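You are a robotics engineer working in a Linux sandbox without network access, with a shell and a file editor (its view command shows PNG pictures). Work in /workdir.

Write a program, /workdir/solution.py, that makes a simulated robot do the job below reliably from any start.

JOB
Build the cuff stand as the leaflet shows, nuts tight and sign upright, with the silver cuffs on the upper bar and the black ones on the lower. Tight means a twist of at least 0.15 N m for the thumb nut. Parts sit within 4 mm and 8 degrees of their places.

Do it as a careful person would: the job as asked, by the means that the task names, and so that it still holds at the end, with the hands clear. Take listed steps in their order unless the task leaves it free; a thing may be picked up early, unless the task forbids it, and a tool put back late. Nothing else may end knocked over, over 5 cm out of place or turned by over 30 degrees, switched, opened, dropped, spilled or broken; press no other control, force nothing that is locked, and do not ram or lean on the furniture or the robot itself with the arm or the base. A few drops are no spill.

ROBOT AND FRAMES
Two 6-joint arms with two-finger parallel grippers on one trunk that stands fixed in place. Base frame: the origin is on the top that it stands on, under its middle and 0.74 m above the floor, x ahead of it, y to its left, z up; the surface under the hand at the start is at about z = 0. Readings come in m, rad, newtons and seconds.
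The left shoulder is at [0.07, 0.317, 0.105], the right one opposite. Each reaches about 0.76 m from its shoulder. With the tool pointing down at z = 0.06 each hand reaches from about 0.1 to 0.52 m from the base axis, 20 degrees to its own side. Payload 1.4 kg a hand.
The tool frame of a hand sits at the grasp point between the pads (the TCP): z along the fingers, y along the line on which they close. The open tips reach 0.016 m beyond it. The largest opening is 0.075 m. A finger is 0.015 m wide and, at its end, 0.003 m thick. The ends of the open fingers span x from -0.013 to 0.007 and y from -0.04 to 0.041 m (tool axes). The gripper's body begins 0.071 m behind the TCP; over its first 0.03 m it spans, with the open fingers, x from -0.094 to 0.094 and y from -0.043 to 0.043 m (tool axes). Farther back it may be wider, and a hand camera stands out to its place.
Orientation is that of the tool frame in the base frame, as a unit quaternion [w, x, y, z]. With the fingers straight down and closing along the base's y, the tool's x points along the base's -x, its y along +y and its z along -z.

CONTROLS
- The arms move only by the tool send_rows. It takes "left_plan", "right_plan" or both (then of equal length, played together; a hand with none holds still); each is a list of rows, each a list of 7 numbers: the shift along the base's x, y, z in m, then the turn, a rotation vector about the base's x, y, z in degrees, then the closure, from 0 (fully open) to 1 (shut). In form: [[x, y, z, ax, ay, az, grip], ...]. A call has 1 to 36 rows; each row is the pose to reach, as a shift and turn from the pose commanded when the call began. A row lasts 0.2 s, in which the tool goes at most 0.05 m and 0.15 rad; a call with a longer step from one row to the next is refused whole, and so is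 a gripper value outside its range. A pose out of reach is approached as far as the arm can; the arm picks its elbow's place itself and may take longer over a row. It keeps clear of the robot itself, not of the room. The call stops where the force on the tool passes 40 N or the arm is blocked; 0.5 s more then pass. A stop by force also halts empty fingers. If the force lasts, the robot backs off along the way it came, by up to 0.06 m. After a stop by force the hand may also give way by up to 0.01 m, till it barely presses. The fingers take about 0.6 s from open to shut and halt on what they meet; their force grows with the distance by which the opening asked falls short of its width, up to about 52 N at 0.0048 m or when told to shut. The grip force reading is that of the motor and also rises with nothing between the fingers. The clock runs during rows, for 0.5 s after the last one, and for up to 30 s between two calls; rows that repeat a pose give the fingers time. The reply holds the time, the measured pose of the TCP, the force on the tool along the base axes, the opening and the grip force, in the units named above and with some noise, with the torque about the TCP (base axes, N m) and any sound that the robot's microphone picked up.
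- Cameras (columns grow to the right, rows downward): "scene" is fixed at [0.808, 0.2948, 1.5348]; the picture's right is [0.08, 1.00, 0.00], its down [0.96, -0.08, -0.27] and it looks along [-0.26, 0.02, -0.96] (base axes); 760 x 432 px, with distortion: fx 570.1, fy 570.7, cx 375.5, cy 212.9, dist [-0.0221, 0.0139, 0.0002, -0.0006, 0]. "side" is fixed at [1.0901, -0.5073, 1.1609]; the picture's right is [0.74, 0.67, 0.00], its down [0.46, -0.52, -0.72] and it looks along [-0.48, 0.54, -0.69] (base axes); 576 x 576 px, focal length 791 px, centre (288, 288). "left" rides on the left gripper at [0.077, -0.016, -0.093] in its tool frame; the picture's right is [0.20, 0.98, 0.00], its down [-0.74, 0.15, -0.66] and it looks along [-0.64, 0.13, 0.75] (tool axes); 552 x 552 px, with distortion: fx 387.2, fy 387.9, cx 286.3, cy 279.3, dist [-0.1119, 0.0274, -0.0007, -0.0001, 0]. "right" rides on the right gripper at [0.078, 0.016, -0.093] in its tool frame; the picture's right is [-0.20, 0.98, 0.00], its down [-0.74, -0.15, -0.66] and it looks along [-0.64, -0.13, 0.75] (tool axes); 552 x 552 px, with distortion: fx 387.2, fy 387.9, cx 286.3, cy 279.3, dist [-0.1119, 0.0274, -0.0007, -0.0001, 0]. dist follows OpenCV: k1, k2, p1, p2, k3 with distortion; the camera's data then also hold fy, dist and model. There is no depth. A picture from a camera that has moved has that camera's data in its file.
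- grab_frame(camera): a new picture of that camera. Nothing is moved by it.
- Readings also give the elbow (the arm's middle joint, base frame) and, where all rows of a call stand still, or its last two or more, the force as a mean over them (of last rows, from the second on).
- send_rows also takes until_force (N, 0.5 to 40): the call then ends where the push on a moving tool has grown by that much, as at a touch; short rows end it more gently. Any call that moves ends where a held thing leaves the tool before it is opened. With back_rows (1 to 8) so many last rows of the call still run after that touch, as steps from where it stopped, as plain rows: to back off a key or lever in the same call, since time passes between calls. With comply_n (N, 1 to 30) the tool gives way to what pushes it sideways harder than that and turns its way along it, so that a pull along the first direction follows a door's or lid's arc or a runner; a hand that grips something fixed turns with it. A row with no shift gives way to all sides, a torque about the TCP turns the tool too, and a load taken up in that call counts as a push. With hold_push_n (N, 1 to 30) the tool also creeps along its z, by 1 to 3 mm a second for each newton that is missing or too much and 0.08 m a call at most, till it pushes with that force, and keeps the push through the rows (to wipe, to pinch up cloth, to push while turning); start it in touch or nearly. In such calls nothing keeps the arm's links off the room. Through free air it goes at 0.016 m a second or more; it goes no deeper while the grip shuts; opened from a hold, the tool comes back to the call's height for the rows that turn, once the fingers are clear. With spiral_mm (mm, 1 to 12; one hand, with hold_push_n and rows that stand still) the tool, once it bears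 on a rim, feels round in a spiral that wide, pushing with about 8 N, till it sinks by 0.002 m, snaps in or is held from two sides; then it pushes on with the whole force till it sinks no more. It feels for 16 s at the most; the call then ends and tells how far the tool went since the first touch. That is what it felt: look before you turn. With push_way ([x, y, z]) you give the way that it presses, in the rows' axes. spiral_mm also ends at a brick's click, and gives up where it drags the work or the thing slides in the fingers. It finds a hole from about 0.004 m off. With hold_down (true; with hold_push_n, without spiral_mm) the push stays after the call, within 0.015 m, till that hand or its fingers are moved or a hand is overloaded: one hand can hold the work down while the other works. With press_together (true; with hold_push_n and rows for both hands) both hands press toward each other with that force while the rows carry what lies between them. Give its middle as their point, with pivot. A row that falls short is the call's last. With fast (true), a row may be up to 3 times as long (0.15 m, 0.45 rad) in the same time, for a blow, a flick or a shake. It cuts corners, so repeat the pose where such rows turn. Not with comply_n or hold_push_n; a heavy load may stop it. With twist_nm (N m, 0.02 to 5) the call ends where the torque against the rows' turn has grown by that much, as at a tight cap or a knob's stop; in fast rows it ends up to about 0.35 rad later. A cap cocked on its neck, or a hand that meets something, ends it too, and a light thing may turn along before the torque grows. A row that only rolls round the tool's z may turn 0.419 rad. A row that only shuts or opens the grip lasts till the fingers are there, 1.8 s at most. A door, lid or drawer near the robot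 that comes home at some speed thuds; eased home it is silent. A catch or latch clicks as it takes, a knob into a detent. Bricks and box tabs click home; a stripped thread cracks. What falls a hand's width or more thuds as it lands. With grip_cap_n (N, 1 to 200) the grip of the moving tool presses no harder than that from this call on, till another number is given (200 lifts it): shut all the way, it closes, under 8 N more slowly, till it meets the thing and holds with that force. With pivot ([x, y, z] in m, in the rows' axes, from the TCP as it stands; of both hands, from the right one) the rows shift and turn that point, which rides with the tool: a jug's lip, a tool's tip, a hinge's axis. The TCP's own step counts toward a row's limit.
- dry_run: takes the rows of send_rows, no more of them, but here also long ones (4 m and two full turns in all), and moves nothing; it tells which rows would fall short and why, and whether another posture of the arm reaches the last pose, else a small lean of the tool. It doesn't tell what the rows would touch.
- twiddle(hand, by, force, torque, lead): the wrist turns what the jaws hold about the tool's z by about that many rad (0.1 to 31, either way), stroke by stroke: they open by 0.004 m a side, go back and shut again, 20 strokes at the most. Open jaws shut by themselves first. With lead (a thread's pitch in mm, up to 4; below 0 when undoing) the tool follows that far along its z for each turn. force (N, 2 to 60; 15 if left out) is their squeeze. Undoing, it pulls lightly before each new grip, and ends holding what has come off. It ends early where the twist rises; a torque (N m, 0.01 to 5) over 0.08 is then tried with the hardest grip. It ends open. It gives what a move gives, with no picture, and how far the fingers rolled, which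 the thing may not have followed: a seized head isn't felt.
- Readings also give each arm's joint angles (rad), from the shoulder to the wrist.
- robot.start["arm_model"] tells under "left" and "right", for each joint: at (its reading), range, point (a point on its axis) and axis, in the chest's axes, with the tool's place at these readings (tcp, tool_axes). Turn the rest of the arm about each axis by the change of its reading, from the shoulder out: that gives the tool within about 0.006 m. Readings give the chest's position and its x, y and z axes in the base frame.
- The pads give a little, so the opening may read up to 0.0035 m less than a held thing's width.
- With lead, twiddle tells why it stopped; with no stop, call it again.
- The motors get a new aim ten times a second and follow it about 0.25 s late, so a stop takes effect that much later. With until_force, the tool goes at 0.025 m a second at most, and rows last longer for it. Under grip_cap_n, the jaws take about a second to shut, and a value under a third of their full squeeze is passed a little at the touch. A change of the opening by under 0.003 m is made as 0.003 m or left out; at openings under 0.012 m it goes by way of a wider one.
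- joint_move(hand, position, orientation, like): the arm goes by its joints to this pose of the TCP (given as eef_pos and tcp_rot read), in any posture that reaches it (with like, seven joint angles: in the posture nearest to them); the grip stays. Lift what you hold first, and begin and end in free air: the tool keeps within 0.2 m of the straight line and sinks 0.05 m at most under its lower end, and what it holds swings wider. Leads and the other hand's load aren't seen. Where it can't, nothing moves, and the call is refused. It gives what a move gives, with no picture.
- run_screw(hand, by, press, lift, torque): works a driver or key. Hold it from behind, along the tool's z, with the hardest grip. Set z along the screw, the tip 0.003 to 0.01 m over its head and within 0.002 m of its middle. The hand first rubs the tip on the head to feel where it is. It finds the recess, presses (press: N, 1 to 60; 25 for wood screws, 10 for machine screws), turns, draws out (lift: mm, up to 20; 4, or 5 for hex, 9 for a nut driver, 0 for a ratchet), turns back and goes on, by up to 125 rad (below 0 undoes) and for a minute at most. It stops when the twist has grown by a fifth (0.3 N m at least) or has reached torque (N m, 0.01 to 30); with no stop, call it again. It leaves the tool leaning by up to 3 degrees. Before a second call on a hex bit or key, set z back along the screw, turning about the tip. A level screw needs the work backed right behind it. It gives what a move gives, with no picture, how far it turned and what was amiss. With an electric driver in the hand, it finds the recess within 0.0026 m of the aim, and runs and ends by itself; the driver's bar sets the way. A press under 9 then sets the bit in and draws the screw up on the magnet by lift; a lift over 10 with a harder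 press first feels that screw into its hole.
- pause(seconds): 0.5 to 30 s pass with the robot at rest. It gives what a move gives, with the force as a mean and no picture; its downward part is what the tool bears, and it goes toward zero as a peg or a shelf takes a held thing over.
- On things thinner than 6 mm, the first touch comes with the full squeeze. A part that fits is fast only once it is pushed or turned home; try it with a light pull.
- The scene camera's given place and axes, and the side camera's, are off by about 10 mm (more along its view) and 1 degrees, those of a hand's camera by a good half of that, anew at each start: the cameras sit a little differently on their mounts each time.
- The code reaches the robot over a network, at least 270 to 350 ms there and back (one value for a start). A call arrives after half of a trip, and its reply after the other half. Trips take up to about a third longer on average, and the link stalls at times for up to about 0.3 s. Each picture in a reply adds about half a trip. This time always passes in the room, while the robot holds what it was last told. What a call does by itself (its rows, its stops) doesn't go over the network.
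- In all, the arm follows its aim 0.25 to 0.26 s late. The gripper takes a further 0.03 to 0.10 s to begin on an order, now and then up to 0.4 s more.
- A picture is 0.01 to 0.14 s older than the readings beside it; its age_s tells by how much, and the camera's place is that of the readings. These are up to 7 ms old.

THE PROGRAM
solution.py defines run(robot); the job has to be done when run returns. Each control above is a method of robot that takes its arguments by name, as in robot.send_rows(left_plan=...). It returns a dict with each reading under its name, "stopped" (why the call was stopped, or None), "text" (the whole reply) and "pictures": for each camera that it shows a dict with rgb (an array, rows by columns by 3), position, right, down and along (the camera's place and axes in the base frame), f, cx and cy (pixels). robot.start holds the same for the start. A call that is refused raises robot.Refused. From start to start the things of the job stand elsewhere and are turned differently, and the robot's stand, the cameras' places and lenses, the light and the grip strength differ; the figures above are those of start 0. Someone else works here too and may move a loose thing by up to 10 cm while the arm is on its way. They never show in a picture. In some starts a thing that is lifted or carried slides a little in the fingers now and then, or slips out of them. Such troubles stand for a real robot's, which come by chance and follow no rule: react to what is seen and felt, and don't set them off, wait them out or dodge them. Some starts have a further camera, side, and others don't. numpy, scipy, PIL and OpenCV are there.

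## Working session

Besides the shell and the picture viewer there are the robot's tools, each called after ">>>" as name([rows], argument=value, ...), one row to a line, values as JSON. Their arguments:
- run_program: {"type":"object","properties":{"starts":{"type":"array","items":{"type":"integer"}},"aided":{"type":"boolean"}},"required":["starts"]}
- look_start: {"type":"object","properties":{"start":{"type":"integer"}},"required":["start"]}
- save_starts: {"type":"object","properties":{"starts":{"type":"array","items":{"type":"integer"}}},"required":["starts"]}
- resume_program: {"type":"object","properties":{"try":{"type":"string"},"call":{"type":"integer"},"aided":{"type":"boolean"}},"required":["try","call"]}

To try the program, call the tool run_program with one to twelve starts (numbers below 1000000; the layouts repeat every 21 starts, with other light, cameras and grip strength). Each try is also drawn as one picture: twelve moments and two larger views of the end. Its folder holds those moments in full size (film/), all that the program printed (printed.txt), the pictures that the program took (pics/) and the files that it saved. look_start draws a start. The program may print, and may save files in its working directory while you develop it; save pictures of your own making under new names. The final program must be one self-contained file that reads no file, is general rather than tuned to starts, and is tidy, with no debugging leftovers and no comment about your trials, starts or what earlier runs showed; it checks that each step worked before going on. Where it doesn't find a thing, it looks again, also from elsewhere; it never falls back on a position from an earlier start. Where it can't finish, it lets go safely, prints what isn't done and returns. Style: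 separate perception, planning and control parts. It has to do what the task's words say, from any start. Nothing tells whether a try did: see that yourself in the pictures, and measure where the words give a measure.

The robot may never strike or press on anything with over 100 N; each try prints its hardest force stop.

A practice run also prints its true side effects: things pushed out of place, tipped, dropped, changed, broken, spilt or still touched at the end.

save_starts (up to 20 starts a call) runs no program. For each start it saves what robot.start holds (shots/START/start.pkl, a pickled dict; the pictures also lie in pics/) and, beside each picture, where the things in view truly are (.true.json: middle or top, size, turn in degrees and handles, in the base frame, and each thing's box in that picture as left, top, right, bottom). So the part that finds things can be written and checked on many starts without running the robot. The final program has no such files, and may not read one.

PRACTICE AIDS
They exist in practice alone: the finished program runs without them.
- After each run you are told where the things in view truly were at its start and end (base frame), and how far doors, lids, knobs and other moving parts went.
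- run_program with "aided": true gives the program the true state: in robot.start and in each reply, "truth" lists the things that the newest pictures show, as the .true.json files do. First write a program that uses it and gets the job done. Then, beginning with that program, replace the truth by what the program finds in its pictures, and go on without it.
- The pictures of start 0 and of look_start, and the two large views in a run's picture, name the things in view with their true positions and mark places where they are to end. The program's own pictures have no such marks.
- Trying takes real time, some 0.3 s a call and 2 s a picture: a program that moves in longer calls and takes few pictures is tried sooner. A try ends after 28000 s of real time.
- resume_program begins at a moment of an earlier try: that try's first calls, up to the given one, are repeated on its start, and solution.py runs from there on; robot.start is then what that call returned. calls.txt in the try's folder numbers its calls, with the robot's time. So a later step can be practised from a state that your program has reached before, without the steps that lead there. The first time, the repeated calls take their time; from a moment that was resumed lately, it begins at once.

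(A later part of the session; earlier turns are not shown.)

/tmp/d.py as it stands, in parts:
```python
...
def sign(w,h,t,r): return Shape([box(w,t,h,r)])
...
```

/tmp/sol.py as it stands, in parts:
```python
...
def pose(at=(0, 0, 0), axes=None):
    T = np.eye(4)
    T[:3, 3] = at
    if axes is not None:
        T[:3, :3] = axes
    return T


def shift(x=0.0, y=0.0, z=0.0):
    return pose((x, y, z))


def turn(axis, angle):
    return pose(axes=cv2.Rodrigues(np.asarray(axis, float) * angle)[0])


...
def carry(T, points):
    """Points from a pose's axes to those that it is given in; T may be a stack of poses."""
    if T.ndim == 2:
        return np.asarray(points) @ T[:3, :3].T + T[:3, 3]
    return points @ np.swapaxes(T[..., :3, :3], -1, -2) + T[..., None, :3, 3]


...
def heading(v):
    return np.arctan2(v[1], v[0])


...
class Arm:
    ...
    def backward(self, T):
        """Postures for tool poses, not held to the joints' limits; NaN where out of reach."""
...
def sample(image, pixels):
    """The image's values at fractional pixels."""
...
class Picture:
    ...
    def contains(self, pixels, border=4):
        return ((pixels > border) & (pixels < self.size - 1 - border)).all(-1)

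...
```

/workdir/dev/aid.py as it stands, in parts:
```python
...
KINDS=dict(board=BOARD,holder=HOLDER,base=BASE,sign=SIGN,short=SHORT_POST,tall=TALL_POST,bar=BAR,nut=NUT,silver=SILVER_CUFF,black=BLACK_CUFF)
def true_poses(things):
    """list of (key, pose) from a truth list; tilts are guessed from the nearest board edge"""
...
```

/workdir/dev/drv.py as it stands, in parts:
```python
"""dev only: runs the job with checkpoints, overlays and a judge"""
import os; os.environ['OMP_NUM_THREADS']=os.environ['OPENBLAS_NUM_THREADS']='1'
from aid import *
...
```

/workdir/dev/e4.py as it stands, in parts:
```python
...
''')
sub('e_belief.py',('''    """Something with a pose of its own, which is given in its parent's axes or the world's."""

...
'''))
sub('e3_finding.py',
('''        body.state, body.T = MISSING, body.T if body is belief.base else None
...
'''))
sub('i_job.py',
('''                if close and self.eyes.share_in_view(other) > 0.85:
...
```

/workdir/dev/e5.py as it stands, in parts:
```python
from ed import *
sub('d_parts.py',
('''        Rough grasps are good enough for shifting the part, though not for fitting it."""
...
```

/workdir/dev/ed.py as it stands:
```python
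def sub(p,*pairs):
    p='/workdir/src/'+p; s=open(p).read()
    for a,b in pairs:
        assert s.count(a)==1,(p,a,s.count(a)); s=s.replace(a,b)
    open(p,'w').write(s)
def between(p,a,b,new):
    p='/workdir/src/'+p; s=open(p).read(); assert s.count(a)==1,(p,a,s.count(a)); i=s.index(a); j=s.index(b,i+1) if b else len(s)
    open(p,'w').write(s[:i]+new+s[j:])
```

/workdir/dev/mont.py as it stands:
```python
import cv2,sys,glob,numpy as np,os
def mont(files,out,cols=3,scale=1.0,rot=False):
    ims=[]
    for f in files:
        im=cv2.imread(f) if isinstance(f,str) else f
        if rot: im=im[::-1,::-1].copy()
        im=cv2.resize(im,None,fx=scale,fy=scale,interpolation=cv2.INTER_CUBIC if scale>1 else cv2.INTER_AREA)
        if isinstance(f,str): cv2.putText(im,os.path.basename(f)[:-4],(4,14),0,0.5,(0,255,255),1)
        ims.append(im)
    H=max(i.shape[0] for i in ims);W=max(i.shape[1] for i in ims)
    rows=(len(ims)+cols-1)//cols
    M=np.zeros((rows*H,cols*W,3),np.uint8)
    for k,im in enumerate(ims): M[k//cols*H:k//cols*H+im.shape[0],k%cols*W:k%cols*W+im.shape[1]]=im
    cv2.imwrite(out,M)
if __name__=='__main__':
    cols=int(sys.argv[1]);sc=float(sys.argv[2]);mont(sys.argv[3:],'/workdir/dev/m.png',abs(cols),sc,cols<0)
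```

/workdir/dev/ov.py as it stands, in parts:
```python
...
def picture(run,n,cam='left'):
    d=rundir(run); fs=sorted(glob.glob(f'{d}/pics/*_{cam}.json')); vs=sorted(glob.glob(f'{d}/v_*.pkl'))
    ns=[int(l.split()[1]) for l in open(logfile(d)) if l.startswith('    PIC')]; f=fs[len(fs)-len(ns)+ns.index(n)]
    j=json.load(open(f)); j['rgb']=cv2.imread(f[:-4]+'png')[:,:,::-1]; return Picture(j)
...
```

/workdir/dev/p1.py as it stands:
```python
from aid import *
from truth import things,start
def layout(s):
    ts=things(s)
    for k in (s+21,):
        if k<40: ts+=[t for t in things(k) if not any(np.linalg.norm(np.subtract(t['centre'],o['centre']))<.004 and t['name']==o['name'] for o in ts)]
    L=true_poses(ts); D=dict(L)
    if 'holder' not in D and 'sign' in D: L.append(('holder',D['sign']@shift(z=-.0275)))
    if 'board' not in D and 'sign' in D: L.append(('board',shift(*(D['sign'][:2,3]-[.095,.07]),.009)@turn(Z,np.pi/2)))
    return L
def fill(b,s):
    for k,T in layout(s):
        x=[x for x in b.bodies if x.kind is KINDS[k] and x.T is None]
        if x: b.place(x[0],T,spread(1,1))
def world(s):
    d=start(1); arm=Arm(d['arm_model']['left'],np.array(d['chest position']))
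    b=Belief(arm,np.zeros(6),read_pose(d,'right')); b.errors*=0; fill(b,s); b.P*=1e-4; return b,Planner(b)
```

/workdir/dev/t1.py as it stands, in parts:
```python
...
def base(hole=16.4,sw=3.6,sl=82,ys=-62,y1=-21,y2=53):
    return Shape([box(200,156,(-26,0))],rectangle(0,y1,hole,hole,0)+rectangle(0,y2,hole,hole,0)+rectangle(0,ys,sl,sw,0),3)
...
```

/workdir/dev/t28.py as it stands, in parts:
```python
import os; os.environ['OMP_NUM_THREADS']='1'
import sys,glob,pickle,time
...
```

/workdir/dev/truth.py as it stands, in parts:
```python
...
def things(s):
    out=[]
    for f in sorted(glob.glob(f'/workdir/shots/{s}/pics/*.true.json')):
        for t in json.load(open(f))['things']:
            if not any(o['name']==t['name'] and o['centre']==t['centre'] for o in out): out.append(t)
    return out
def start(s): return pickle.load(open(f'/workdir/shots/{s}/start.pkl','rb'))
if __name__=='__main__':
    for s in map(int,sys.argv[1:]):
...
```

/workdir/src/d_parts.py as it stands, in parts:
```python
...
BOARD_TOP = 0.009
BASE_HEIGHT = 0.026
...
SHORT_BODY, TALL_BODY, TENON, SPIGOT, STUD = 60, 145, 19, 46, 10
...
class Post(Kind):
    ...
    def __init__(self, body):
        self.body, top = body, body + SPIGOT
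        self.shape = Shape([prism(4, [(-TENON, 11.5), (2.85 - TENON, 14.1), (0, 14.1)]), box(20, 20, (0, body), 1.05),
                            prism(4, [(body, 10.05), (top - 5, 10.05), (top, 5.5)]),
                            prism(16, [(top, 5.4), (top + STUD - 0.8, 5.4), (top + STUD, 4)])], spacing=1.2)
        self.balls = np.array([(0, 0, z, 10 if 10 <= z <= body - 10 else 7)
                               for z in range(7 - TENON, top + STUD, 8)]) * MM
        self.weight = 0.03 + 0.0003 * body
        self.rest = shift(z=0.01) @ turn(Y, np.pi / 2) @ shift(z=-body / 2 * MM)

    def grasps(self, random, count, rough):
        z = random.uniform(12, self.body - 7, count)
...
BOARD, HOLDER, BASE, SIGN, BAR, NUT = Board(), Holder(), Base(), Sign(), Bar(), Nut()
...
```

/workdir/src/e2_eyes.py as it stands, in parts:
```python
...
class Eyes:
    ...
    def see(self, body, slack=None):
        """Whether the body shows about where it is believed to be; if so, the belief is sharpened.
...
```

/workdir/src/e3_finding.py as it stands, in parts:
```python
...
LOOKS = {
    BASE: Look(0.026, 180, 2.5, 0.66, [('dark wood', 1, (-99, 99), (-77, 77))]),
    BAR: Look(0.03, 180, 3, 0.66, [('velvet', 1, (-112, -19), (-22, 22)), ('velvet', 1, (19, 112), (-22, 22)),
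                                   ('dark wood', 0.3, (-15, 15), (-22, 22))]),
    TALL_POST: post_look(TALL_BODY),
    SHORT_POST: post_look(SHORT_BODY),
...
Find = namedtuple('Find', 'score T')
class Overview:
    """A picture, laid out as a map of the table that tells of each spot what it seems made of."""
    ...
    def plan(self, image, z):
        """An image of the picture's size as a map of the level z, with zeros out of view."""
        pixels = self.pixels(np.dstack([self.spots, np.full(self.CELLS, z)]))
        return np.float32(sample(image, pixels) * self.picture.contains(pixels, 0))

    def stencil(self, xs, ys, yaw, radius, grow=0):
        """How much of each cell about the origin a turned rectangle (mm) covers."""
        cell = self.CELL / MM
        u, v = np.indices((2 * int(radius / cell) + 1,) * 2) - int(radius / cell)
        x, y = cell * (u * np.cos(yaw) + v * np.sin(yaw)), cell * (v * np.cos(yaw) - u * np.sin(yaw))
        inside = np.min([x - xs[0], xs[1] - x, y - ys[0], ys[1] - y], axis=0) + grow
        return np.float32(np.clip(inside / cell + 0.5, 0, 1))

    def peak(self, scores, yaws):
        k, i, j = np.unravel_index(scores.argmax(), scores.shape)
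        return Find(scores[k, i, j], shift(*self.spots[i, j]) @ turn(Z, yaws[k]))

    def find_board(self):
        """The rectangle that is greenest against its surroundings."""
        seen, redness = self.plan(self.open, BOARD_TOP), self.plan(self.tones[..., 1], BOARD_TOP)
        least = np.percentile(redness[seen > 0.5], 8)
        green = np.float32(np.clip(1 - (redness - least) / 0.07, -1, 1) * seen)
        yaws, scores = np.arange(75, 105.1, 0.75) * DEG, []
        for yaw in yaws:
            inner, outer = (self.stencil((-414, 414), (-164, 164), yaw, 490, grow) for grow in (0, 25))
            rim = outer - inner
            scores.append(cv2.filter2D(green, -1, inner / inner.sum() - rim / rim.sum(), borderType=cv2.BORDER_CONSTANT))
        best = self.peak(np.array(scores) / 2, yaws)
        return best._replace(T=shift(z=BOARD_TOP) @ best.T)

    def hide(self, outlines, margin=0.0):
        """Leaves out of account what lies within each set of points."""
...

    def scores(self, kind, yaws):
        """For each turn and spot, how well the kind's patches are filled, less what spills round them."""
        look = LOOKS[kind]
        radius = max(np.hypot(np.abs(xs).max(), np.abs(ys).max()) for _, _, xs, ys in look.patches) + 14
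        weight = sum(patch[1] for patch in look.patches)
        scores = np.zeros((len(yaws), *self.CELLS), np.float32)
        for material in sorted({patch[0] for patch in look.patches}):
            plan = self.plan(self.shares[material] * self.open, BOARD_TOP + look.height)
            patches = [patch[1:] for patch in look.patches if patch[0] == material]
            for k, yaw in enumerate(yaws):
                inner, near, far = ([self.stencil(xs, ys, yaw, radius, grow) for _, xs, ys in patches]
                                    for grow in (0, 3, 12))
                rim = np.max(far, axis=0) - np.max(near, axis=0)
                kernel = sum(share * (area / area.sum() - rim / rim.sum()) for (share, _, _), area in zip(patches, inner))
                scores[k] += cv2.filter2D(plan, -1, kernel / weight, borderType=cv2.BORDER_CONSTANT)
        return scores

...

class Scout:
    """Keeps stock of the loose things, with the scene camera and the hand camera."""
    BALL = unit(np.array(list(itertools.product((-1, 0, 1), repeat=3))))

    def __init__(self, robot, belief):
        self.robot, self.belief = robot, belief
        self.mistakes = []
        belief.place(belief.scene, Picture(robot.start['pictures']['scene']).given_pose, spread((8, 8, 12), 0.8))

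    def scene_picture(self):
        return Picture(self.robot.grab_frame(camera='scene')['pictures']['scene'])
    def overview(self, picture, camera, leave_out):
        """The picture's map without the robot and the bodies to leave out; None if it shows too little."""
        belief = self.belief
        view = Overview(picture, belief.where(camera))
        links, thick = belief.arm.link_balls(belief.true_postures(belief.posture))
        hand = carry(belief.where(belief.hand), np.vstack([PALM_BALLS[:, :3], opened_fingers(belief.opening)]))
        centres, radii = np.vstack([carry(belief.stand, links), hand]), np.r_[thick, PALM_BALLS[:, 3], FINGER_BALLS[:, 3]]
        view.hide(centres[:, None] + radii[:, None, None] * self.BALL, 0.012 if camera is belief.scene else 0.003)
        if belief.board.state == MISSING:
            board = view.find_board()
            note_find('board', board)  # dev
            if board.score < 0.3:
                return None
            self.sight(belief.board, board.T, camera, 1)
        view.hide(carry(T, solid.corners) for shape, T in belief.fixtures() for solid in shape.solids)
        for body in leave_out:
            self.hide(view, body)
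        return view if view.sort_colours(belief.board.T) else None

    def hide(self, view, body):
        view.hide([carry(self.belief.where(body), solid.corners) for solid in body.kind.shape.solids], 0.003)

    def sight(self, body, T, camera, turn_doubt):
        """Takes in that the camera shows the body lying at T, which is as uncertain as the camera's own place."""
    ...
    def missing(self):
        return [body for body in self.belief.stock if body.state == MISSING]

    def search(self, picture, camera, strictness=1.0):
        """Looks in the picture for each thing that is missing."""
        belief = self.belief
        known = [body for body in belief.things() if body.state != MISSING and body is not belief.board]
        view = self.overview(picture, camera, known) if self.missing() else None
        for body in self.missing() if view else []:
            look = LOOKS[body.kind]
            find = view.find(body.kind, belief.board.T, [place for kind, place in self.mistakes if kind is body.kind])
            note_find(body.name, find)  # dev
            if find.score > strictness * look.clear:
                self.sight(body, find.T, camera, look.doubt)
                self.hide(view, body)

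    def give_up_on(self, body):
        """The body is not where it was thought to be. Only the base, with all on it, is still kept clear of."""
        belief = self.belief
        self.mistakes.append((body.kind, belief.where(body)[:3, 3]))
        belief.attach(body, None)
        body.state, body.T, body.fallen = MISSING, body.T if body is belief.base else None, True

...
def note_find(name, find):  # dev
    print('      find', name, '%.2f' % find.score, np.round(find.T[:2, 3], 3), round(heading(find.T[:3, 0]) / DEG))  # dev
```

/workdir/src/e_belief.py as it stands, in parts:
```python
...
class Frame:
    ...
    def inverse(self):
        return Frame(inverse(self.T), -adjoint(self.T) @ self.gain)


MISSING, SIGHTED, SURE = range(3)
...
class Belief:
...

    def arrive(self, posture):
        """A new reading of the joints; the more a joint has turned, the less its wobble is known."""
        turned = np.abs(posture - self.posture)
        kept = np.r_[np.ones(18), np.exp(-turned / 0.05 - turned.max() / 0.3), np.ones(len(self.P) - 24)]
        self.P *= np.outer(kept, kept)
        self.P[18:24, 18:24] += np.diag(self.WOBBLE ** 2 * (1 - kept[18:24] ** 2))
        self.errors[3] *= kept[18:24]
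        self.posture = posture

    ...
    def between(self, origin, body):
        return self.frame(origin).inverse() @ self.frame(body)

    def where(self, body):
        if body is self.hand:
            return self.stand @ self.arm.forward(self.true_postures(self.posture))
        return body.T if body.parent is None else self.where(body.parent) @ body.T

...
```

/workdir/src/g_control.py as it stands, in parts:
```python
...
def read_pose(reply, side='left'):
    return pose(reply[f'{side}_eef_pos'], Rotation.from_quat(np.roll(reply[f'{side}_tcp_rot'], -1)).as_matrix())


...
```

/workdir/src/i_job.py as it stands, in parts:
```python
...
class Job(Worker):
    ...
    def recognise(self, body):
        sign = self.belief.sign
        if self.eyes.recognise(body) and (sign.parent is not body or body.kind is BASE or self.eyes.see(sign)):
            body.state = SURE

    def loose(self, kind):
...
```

```bash
cd /workdir/dev; cat > t15.py <<'E'
"""finder on the saved starts: only the misses (-) and false finds (X) are listed"""
import os; os.environ['OMP_NUM_THREADS']=os.environ['OPENBLAS_NUM_THREADS']='1'
from aid import *
import e3_finding; from e3_finding import *
from truth import start,things
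from p1 import layout
from g_control import read_pose
import time; cv2.setNumThreads(1)
def setup(s):
    class R: pass
    r=R(); d=r.start=start(s); arm=Arm(d['arm_model']['left'],np.array(d['chest position'])); b=Belief(arm,arm.backward(read_pose(d)),read_pose(d,'right'))
    return b,Scout(r,b),Picture(d['pictures']['scene'])
def truths(s):
    L=true_poses(things(s))
    for k in (s%21,s%21+21,s%21+63,s%21+84):
        if os.path.exists('../shots/%d'%k): L+=true_poses(things(k))
    return L
if __name__=='__main__':
  for s in map(int,sys.argv[1:]):
    b,sc,pic=setup(s); F=[]; e3_finding.note_find=lambda n,f:F.append((n,f)); sc.search(pic,b.scene); L=truths(s); o='%3d'%s
    err=lambda kind,T:min([np.linalg.norm((T-U)[:2,3])*1000 for k,U in L if KINDS[k] is kind],default=-1)
    o+=' board %.0f e%.0f'%(F[0][1].score*100,err(BOARD,F[0][1].T))
    for (n,f),x in zip(F[1:],b.stock):
        e=err(x.kind,f.T); ok=x.state!=MISSING
        if x.kind is HOLDER: o+=' H%.0f%s'%(f.score*100,'' if e<45 else 'x')
        if not ok or e>45: o+=' %s%s %.0f%s'%('X' if ok else '-',n[:7].replace(' ',''),f.score*100,'' if e>45 else '(right)')
    print(o,flush=True)
E
time (ls ../shots | sort -n | xargs -P2 -n25 python3 t15.py | sort -n > o1.txt); awk '{e=substr($4,2)+0; if (NF>5 || e>45 || $3<50) print}' o1.txt; awk '{print $3}' o1.txt | sort -n | head -8 | tr '\n' ' '; awk '{print $5}' o1.txt | grep H | sort -k1.2n | head -20 | tr '\n' ' '
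```

```text
  1 board 62 e25 -bar 54(right) -bar 54(right) H43 -nut 30
  3 board 56 e25 -base 55(right) -blackc 21 H39 -nut 49(right) -nut 49(right)
  5 board 59 e8 -tallpo 54 H47
  9 board 58 e17 -bar 48(right) -blackc 20 H38 -nut 43
 10 board 54 e31 -base 53 -blackc 43(right) -blackc 43(right) H37
 11 board 66 e49 -base 16 Xbar 83 Xbar 67 Xtallpo 82 Xshortp 81 Xsilver 60 H35x Xsign's 35 Xnut 81 Xnut 62
 12 board 45 e22 H54
 13 board 56 e16 -base 57 H42 -nut 10
 15 board 54 e23 -base 61 -bar 39(right) H41 -nut 12
 16 board 61 e4 -base 20 H48
 18 board 53 e10 -base 46 -blackc 30(right) H43 -nut 44
 19 board 57 e8 -base 50 H42
 20 board 49 e28 -base 44 -bar 63(right) -blackc 29 H39
 22 board 64 e25 -base 59 -bar 36(right) H46 -nut 16
 24 board 59 e20 -base 55(right) -bar 60(right) H39 -nut 19
 25 board 52 e19 -tallpo 48 H38
 28 board 56 e13 -tallpo 54 H55
 30 board 43 e25 -base 54(right) -shortp 42(right) -silver 41(right) -silver 41(right) H37x Xsign's 37
 31 board 57 e21 -base 26 H28x -sign's 28
 32 board 62 e0 -base 60(right) -bar 52(right) H39 -nut 8
 34 board 59 e21 -bar 49(right) -bar 49(right) -blackc 42(right) H49 -nut 33
 36 board 65 e6 -base 28 -bar 39 H35 -nut 8
 37 board 60 e13 -base 50(right) -bar 64(right) H44 -nut 38
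 39 board 60 e15 -base 45 H42
 52 board 33 e67 -base 55(right) -shortp 60(right) Xsilver 54 -silver 35 H41x Xsign's 41 Xnut 64
 60 board 59 e15 -base 46(right) -bar 64(right) -bar 64(right) H39
 61 board 49 e20 -base 52 H42
 62 board 57 e6 -base 58(right) -bar 52(right) -blackc 13 H43
 63 board 55 e32 Xsilver 59 H44
 64 board 58 e30 -base 64(right) -bar 41(right) H54 -nut 19
 65 board 61 e8 -tallpo 54 H48
 66 board 58 e9 -bar 50(right) H38 -nut 50(right) -nut 50(right)
 67 board 36 e13 -tallpo 21 -shortp 31 -silver 23 H51
 72 board 57 e2 -base 44 -blackc 23 H32 -sign's 32(right) -nut 27
 73 board 48 e43 Xbase 85 Xbar 84 -bar 66 -blackc 42 -blackc 42 H43 Xnut 83
 74 board 64 e21 -base 22(right) -bar 62(right) H37 -nut 21(right)
 75 board 46 e23 H45
 76 board 61 e13 -base 54(right) H51 -nut 39
 78 board 58 e23 Xbase 67 -bar 36(right) H38 -nut 10
 79 board 61 e23 -base 64(right) -bar 54(right) -bar 54(right) H43 -nut 48(right)
 81 board 56 e18 -base 21 H36 -nut 22
 82 board 59 e11 -base 56(right) H43
 83 board 62 e10 -base 42(right) -bar 58(right) -blackc 20 H43
 85 board 62 e18 -bar 60(right) -bar 60(right) H57
 87 board 58 e4 -bar 53(right) H40 -nut 23
 89 board 61 e18 -tallpo 54 H54
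 90 board 58 e-1 -tallpo 53 H45
 91 board 53 e5 -tallpo 50 H52
 93 board 64 e15 -base 55 H36 -nut 12
 94 board 52 e6 -base 52 H47
 95 board 51 e18 -base 58(right) -bar 50(right) H39 -nut 10
 96 board 40 e72 Xbase 79 Xbar 85 Xtallpo 71 Xshortp 85 Xsilver 67 Xsilver 67 H63 Xnut 83 Xnut 83
 97 board 61 e31 -base 50(right) H43 -nut 10
 99 board 59 e10 -base 44 -bar 32(right) -blackc 40(right) H45 -nut 22
100 board 57 e10 -base 63(right) -bar 55(right) H45 -nut 20
102 board 57 e10 -bar 59(right) -bar 59(right) -blackc 16 H41
103 board 55 e17 -base 51 H38
104 board 62 e23 -base 54(right) -bar 47(right) -blackc 30 H36
106 board 58 e20 -base 45(right) -bar 38(right) H40 -nut 28
108 board 58 e20 -base 59 -blackc 31(right) -blackc 31(right) H49 -nut 43
111 board 58 e-1 -tallpo 54 H36 -nut 46(right) -nut 46(right)
112 board 56 e26 -tallpo 53 H59
114 board 62 e4 -base 58(right) -bar 62(right) -blackc 39(right) H37 -nut 22
115 board 53 e6 -base 57(right) -blackc 41(right) H40
116 board 60 e23 -base 35(right) -bar 57(right) H37 -nut 6
118 board 59 e33 -base 53 H48 -nut 31
33 36 40 43 45 46 48 49 H36 H37 H38 H39 H41 H42 H43 H43 H44 H45 H46 H46 H46 H47 H47 H47 H47 H48 H48 H49 
real	6m57.607s
user	13m17.754s
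sys	0m16.283s
```

```bash
cd /workdir/dev; cat > t30.py <<'E'
from t15 import *
from mont import mont
ims=[]
for s in map(int,sys.argv[1:]):
    b,sc,pic=setup(s); v=sc.overview(pic,b.scene,[]); L=truths(s); Tb=[T for k,T in L if k=='board'][0]
    rgb=np.dstack([v.plan(np.ascontiguousarray(v.picture.rgb[...,k]),BOARD_TOP) for k in(2,1,0)]); v2=Overview(pic,b.where(b.scene))
    red=v.plan(v.tones[...,1],BOARD_TOP); seen=v.plan(v.open,BOARD_TOP); least=np.percentile(red[seen>.5],8)
    g=np.clip(1-(red-least)/.07,-1,1)*seen; g=np.dstack([128+127*g]*3)
    for im in(rgb,g):
        im=np.uint8(im).copy()
        for T,c in((Tb,(0,255,0)),(b.board.T,(0,0,255))):
            p=(carry(T,BOARD.shape.corners)[:,:2]-v.CORNER)/v.CELL; cv2.polylines(im,[cv2.convexHull(np.int32(p[:,::-1]))],True,c,1)
        ims.append(im)
mont(ims,'m.png',2,1.0)
E
python3 t30.py 52 30 67
```

```text
      find board 0.33 [0.33 0.4 ] 91
      find board 0.43 [0.38 0.38] 91
      find board 0.36 [0.3  0.46] 90
```

View /workdir/dev/m.png

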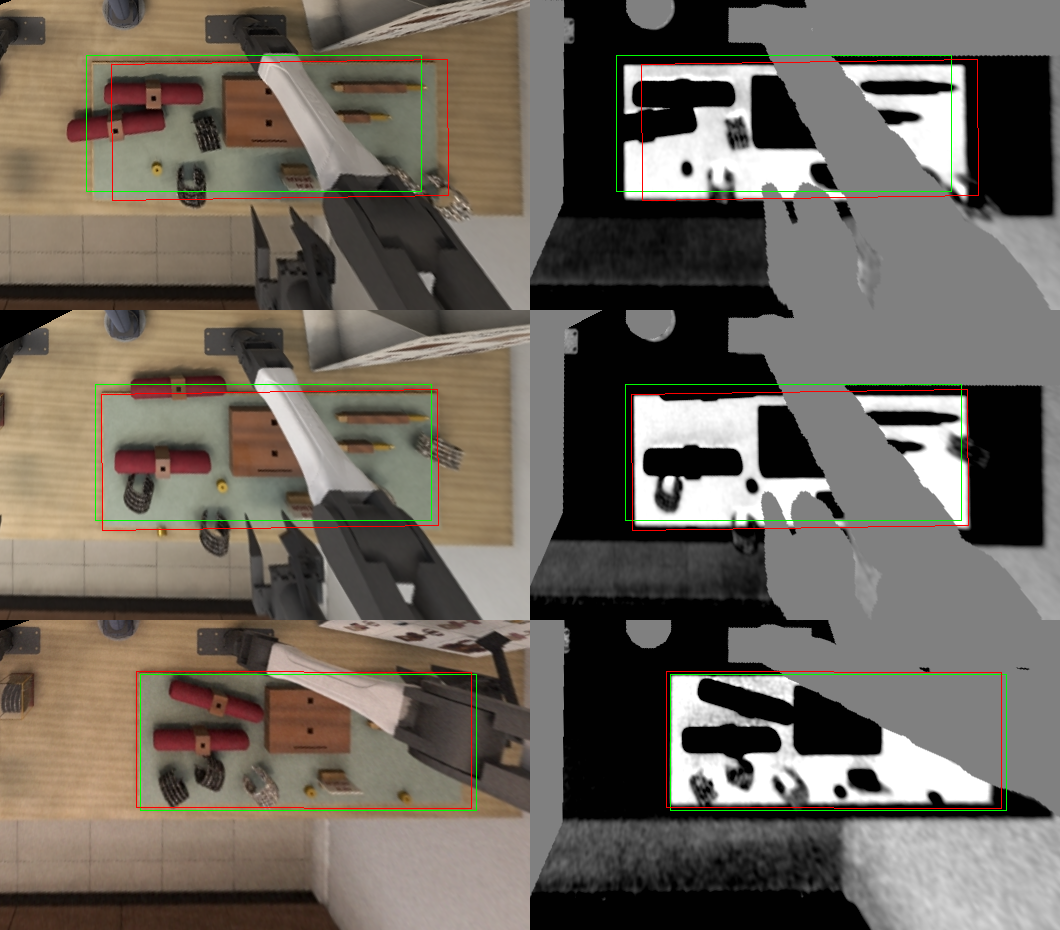

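```bash
cd /workdir/dev; cat > e6.py <<'E'
from ed import *
sub('e3_finding.py',
('''        yaws, scores = np.arange(75, 105.1, 0.75) * DEG, []
        for yaw in yaws:
            inner, outer = (self.stencil((-414, 414), (-164, 164), yaw, 490, grow) for grow in (0, 25))
            rim = outer - inner
            scores.append(cv2.filter2D(green, -1, inner / inner.sum() - rim / rim.sum(), borderType=cv2.BORDER_CONSTANT))
        best = self.peak(np.array(scores) / 2, yaws)
''','''        yaws, scores = np.arange(75, 105.1) * DEG, []
        for yaw, scale in itertools.product(yaws, (0.975, 1, 1.025, 1.05)):
            ends = np.array([-scale, scale])
            inner, outer = (self.stencil(414 * ends, 164 * ends, yaw, 510, grow) for grow in (0, 25))
            rim = outer - inner
            scores.append(cv2.filter2D(green, -1, inner / inner.sum() - rim / rim.sum(), borderType=cv2.BORDER_CONSTANT))
        best = self.peak(np.array(scores) / 2, yaws.repeat(4))
'''))
between('e3_finding.py','    def scores(self, kind, yaws):','\n\nclass Scout','''    def scores(self, kind, yaws, level=BOARD_TOP):
        """For each turn and spot, how well the kind's patches are filled, less what spills round them."""
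        look = LOOKS[kind]
        radius = max(np.hypot(np.abs(xs).max(), np.abs(ys).max()) for _, _, xs, ys in look.patches) + 14
        on_base = level > BOARD_TOP + BASE_HEIGHT / 2
        weight = sum(share for material, share, _, _ in look.patches if not (on_base and material == 'dark wood'))
        scores = np.zeros((len(yaws), *self.CELLS), np.float32)
        for material in sorted({patch[0] for patch in look.patches}):
            plan = self.plan(self.shares[material] * self.open, level + look.height)
            patches = [patch[1:] for patch in look.patches if patch[0] == material]
            for k, yaw in enumerate(yaws):
                inner, near, far = ([self.stencil(xs, ys, yaw, radius, grow) for _, xs, ys in patches]
                                    for grow in (0, 3, 12))
                rim = np.max(far, axis=0) - np.max(near, axis=0)
                kernel = sum(share * (area / area.sum() - rim / rim.sum()) for (share, _, _), area in zip(patches, inner))
                scores[k] += cv2.filter2D(plan, -1, kernel / weight, borderType=cv2.BORDER_CONSTANT)
        return scores * self.amid_board() if kind is HOLDER else scores

    def amid_board(self):
        """For each spot, how surely the board lies all round it; the holder has the table's colour."""
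        bare = self.plan(self.open * (1 - self.shares['pale wood']), BOARD_TOP)
        ring = self.stencil((-65, 65), (-65, 65), 0, 70) - self.stencil((-40, 40), (-40, 40), 0, 70)
        share = cv2.filter2D(bare, -1, ring) / (cv2.filter2D(self.plan(self.open, BOARD_TOP), -1, ring) + 1)
        return np.clip((share - 0.6) / 0.15, 0, 1)

    def find(self, kind, ground, shunned):
        """The likeliest pose of such a thing on the ground (the board or the base), away from the shunned places."""
        yaws = np.arange(0, LOOKS[kind].period, 5 if kind.shape.radius > 0.1 else 10) * DEG
        beyond = -0.015 if kind is HOLDER else 0.13 if ground.kind is BOARD else 0.03
        aside = np.abs((self.spots - ground.T[:2, 3]) @ ground.T[:2, :2])
        allowed = (aside < ground.kind.shape.corners.max(0)[:2] + beyond).all(2)
        for place in shunned:
            allowed &= np.linalg.norm(self.spots - place[:2], axis=2) > 0.02
        level = BOARD_TOP + BASE_HEIGHT * (ground.kind is BASE)
        score, T = self.peak(self.scores(kind, yaws, level) * allowed, yaws)
        return Find(score, shift(z=level) @ T @ kind.rest)

    def find_again(self, kind, T):
        """The best find close to a pose, or None if a thing there would be partly hidden or does not lie as usual."""
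        pixels, lying = self.pixels(carry(T, kind.shape.points)), T @ inverse(kind.rest)
        odd = abs(lying[2, 2]) < 0.7 if kind is NUT else abs(lying[2, 0]) > 0.7
        odd |= T[2, 3] - kind.rest[2, 3] > BOARD_TOP + BASE_HEIGHT / 2
        if odd or (sample(self.open, pixels) * self.picture.contains(pixels)).mean() < 0.97:
            return None
        yaws = [heading(lying[:3, 0])]
        near = np.linalg.norm(self.spots - lying[:2, 3], axis=2) < 0.03
        score, T = self.peak(np.where(near, self.scores(kind, yaws), -1), yaws)
        return Find(score, shift(z=BOARD_TOP) @ T @ kind.rest)
''')
sub('e3_finding.py',
('''        self.mistakes = []
        belief.place(belief.scene''','''        self.mistakes, self.board_score = [], 0.25
        belief.place(belief.scene'''),
('''        if belief.board.state == MISSING:
            board = view.find_board()
            note_find('board', board)  # dev
            if board.score < 0.3:
                return None
            self.sight(belief.board, board.T, camera, 1)
''','''        if belief.board.state == MISSING or (camera is belief.scene and self.board_score < 0.45):
            board = view.find_board()
            note_find('board', board)  # dev
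            if board.score > self.board_score:
                self.board_score = board.score
                self.sight(belief.board, board.T, camera, 1)
        if belief.board.state == MISSING:
            return None
'''))
between('e3_finding.py','    def search(self, picture','    def give_up_on','''    def search(self, picture, camera, strictness=1.0):
        """Looks in the picture for each thing that is missing; for what has fallen, on the base as well."""
        belief = self.belief
        for ground in (belief.board, belief.base) if belief.base.state == SURE else (belief.board,):
            wanted = [body for body in self.missing() if ground is belief.board or body.fallen and body.kind.weight]
            known = [body for body in belief.things() if body.state != MISSING and body not in (belief.board, ground)]
            view = self.overview(picture, camera, known) if wanted else None
            for body in wanted if view else []:
                look = LOOKS[body.kind]
                find = view.find(body.kind, ground, [place for kind, place in self.mistakes if kind is body.kind])
                note_find(body.name, find)  # dev
                if find.score > strictness * look.clear:
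                    self.sight(body, find.T, camera, look.doubt)
                    self.hide(view, body)

''')
sub('d_parts.py',('''        self.rest = shift(z=0.01) @ turn(Y, np.pi / 2) @ shift(z=-body / 2 * MM)
''','''        self.rest = shift(z=0.01) @ turn(Y, np.pi / 2) @ shift(z=-body / 2 * MM)
        self.stances = [pose(), shift(z=(2 * body + SPIGOT + 6) * MM) @ turn(X, np.pi)]
'''))
sub('e_belief.py',('''    def arrive(self, posture):''','''    def snapshot(self):
        return self.P.copy(), self.errors.copy(), [body.T for body in self.bodies]

    def restore(self, snapshot):
        self.P, self.errors, poses = snapshot
        for body, T in zip(self.bodies, poses):
            body.T = T

    def arrive(self, posture):'''))
sub('i_job.py',('''        sign = self.belief.sign
        if self.eyes.recognise(body) and (sign.parent is not body or body.kind is BASE or self.eyes.see(sign)):
            body.state = SURE
''','''        sign, before = self.belief.sign, self.belief.snapshot()
        if self.eyes.recognise(body) and (sign.parent is not body or body.kind is BASE or self.eyes.see(sign)):
            body.state = SURE
        else:
            self.belief.restore(before)
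'''))
E
python3 e6.py; time (echo 30 52 67 11 31 72 36 81 104 111 93 96 74 116 25 20 | xargs -P2 -n8 python3 t15.py | sort -n)
```

```text
 11 board 66 e49 -base 16 Xbar 83 Xbar 67 Xtallpo 82 Xshortp 81 Xsilver 60 H35x Xsign's 35 Xnut 81 Xnut 62
 20 board 61 e32 -base 44 -bar 63(right) -blackc 31 H39
 25 board 52 e19 -tallpo 48 H38
 30 board 46 e31 -base 54(right) -shortp 42(right) -silver 40(right) -silver 40(right) H37x Xsign's 37
 31 board 57 e20 -base 26 H28x -sign's 28
 36 board 65 e6 -base 28 -bar 39 H35 -nut 8
 52 board 45 e37 -base 55(right) -shortp 60(right) Xsilver 54 -silver 35 H22x -sign's 22 Xnut 64
 67 board 38 e17 -tallpo 22 -shortp 31 -silver 24 H23 -sign's 23(right)
 72 board 58 e7 -base 44 -blackc 22 H33 -sign's 33(right) -nut 27
 74 board 64 e21 -base 22(right) -bar 62(right) H37 -nut 21(right)
 81 board 59 e20 -base 21 H36 -nut 22
 93 board 63 e15 -base 55 H36 -nut 12
 96 board 56 e52 Xbase 79 Xbar 85 Xtallpo 71 Xshortp 84 Xsilver 67 Xsilver 66 H51 Xnut 83 Xnut 83
104 board 62 e23 -base 54(right) -bar 47(right) -blackc 30 H36
111 board 58 e-1 -tallpo 54 H36 -nut 46(right) -nut 46(right)
116 board 62 e25 -base 35(right) -bar 57(right) H37 -nut 6
real	1m26.552s
user	2m42.275s
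sys	0m6.492s
```

```bash
cd /workdir/dev; cat > t30.py <<'E'
from t15 import *
from mont import mont
import ov
ims=[]
for a in sys.argv[1:]:
    s=int(a.split(':')[0]); b,sc,pic=setup(s); sc.search(pic,b.scene)
    v=sc.overview(pic,b.scene,[x for x in b.things() if x.kind not in(BOARD,HOLDER,SIGN)])
    rgb=np.dstack([v.plan(np.ascontiguousarray(v.picture.rgb[...,k]),BOARD_TOP) for k in(2,1,0)])
    f=lambda m:np.dstack([np.uint8(np.clip(v.plan(m*v.open,BOARD_TOP),0,1)*255)]*3)
    ims+=[np.uint8(rgb)[30:260,60:460],np.dstack([f(v.shares['pale wood'])[...,0],f(v.shares['board'])[...,0],f(v.shares['pale wood'])[...,0]])[30:260,60:460]]
mont(ims,'m.png',4,.85)
E
python3 t30.py 52 30 67 31 72 36 > /dev/null
```

```text
(no output)
```

View /workdir/dev/m.png

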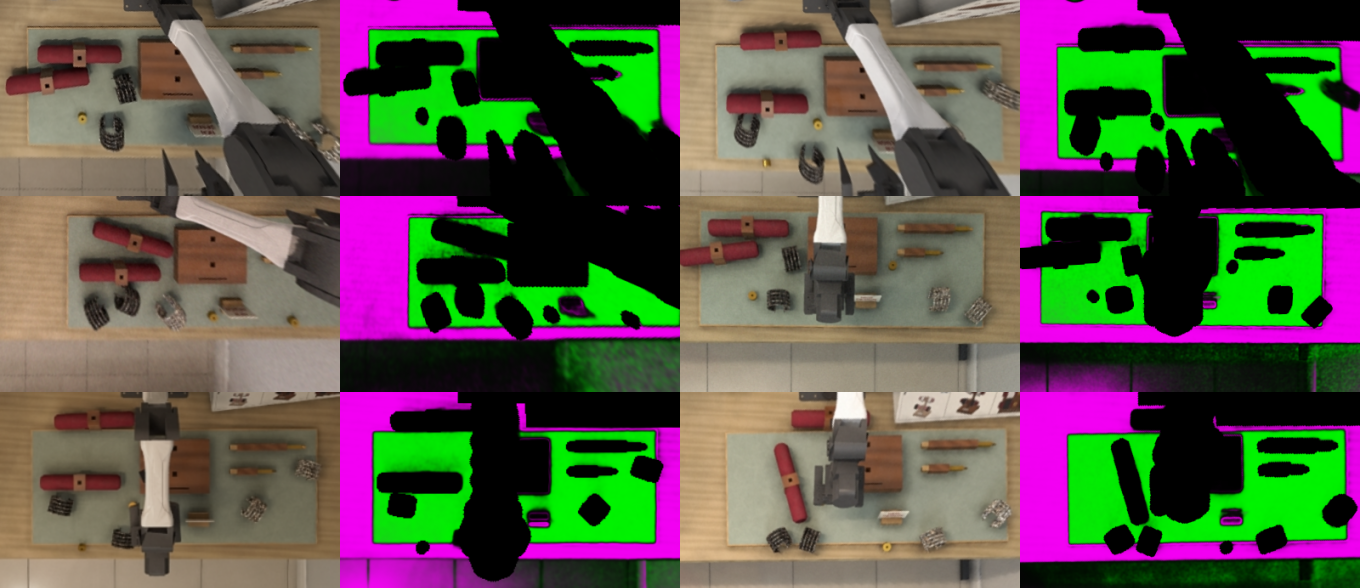

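```bash
cd /workdir; ls; wc -l src/*
```

```text
dev
old
pics
runs
shots
solution.py
src
start0
      0 src/__pycache__
      5 src/_head.txt
    233 src/a_geometry.py
    163 src/b_arm.py
    242 src/c_vision.py
    235 src/d_parts.py
    106 src/e2_eyes.py
    261 src/e3_finding.py
    188 src/e_belief.py
    527 src/f_planning.py
    115 src/g_control.py
    384 src/h_skills.py
    247 src/i_job.py
   2706 total
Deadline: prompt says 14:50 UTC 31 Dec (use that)
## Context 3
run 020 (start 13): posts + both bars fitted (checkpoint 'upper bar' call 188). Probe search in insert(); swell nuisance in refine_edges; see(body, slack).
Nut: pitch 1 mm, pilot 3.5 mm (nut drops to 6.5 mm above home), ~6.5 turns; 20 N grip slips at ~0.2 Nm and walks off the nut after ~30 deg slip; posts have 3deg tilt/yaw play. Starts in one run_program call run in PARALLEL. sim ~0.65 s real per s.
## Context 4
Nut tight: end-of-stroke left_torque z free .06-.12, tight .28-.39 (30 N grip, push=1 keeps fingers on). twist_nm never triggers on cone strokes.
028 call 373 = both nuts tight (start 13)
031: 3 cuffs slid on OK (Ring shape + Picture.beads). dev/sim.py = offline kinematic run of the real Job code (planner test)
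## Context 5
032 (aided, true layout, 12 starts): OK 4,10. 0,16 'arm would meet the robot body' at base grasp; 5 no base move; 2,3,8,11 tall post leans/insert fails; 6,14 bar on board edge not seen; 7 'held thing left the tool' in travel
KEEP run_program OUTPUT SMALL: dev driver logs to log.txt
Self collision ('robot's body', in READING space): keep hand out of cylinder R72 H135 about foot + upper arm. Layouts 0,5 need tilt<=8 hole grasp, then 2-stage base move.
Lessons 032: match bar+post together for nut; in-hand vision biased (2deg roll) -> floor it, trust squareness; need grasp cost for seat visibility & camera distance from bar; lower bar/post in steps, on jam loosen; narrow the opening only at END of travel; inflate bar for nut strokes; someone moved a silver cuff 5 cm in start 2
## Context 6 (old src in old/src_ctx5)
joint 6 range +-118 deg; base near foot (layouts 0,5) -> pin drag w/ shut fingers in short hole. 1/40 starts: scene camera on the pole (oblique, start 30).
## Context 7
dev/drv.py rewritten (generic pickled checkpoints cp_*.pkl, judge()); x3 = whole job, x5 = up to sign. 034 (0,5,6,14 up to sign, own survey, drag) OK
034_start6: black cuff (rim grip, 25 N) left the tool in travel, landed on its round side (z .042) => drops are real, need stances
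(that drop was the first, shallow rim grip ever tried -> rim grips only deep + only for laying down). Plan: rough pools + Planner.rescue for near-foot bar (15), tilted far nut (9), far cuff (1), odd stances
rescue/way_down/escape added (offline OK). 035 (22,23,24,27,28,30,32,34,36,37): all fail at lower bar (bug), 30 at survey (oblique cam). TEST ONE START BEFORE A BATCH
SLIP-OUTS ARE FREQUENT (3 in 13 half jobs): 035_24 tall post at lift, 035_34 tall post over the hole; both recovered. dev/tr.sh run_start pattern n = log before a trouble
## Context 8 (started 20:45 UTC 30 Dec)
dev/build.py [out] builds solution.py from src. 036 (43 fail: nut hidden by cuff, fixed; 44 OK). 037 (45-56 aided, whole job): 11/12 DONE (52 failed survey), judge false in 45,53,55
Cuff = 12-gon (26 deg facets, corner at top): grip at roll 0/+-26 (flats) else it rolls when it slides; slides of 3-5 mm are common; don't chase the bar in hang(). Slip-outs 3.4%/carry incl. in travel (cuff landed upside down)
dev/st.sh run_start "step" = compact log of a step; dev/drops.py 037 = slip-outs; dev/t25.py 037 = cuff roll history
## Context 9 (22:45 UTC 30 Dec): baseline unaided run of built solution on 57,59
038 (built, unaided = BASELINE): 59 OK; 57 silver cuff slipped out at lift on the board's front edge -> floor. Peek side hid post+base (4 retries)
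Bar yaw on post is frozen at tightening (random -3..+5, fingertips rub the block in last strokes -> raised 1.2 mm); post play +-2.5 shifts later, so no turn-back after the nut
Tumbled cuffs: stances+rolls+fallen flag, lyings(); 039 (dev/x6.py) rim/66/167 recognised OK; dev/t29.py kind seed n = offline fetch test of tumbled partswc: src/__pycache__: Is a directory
```

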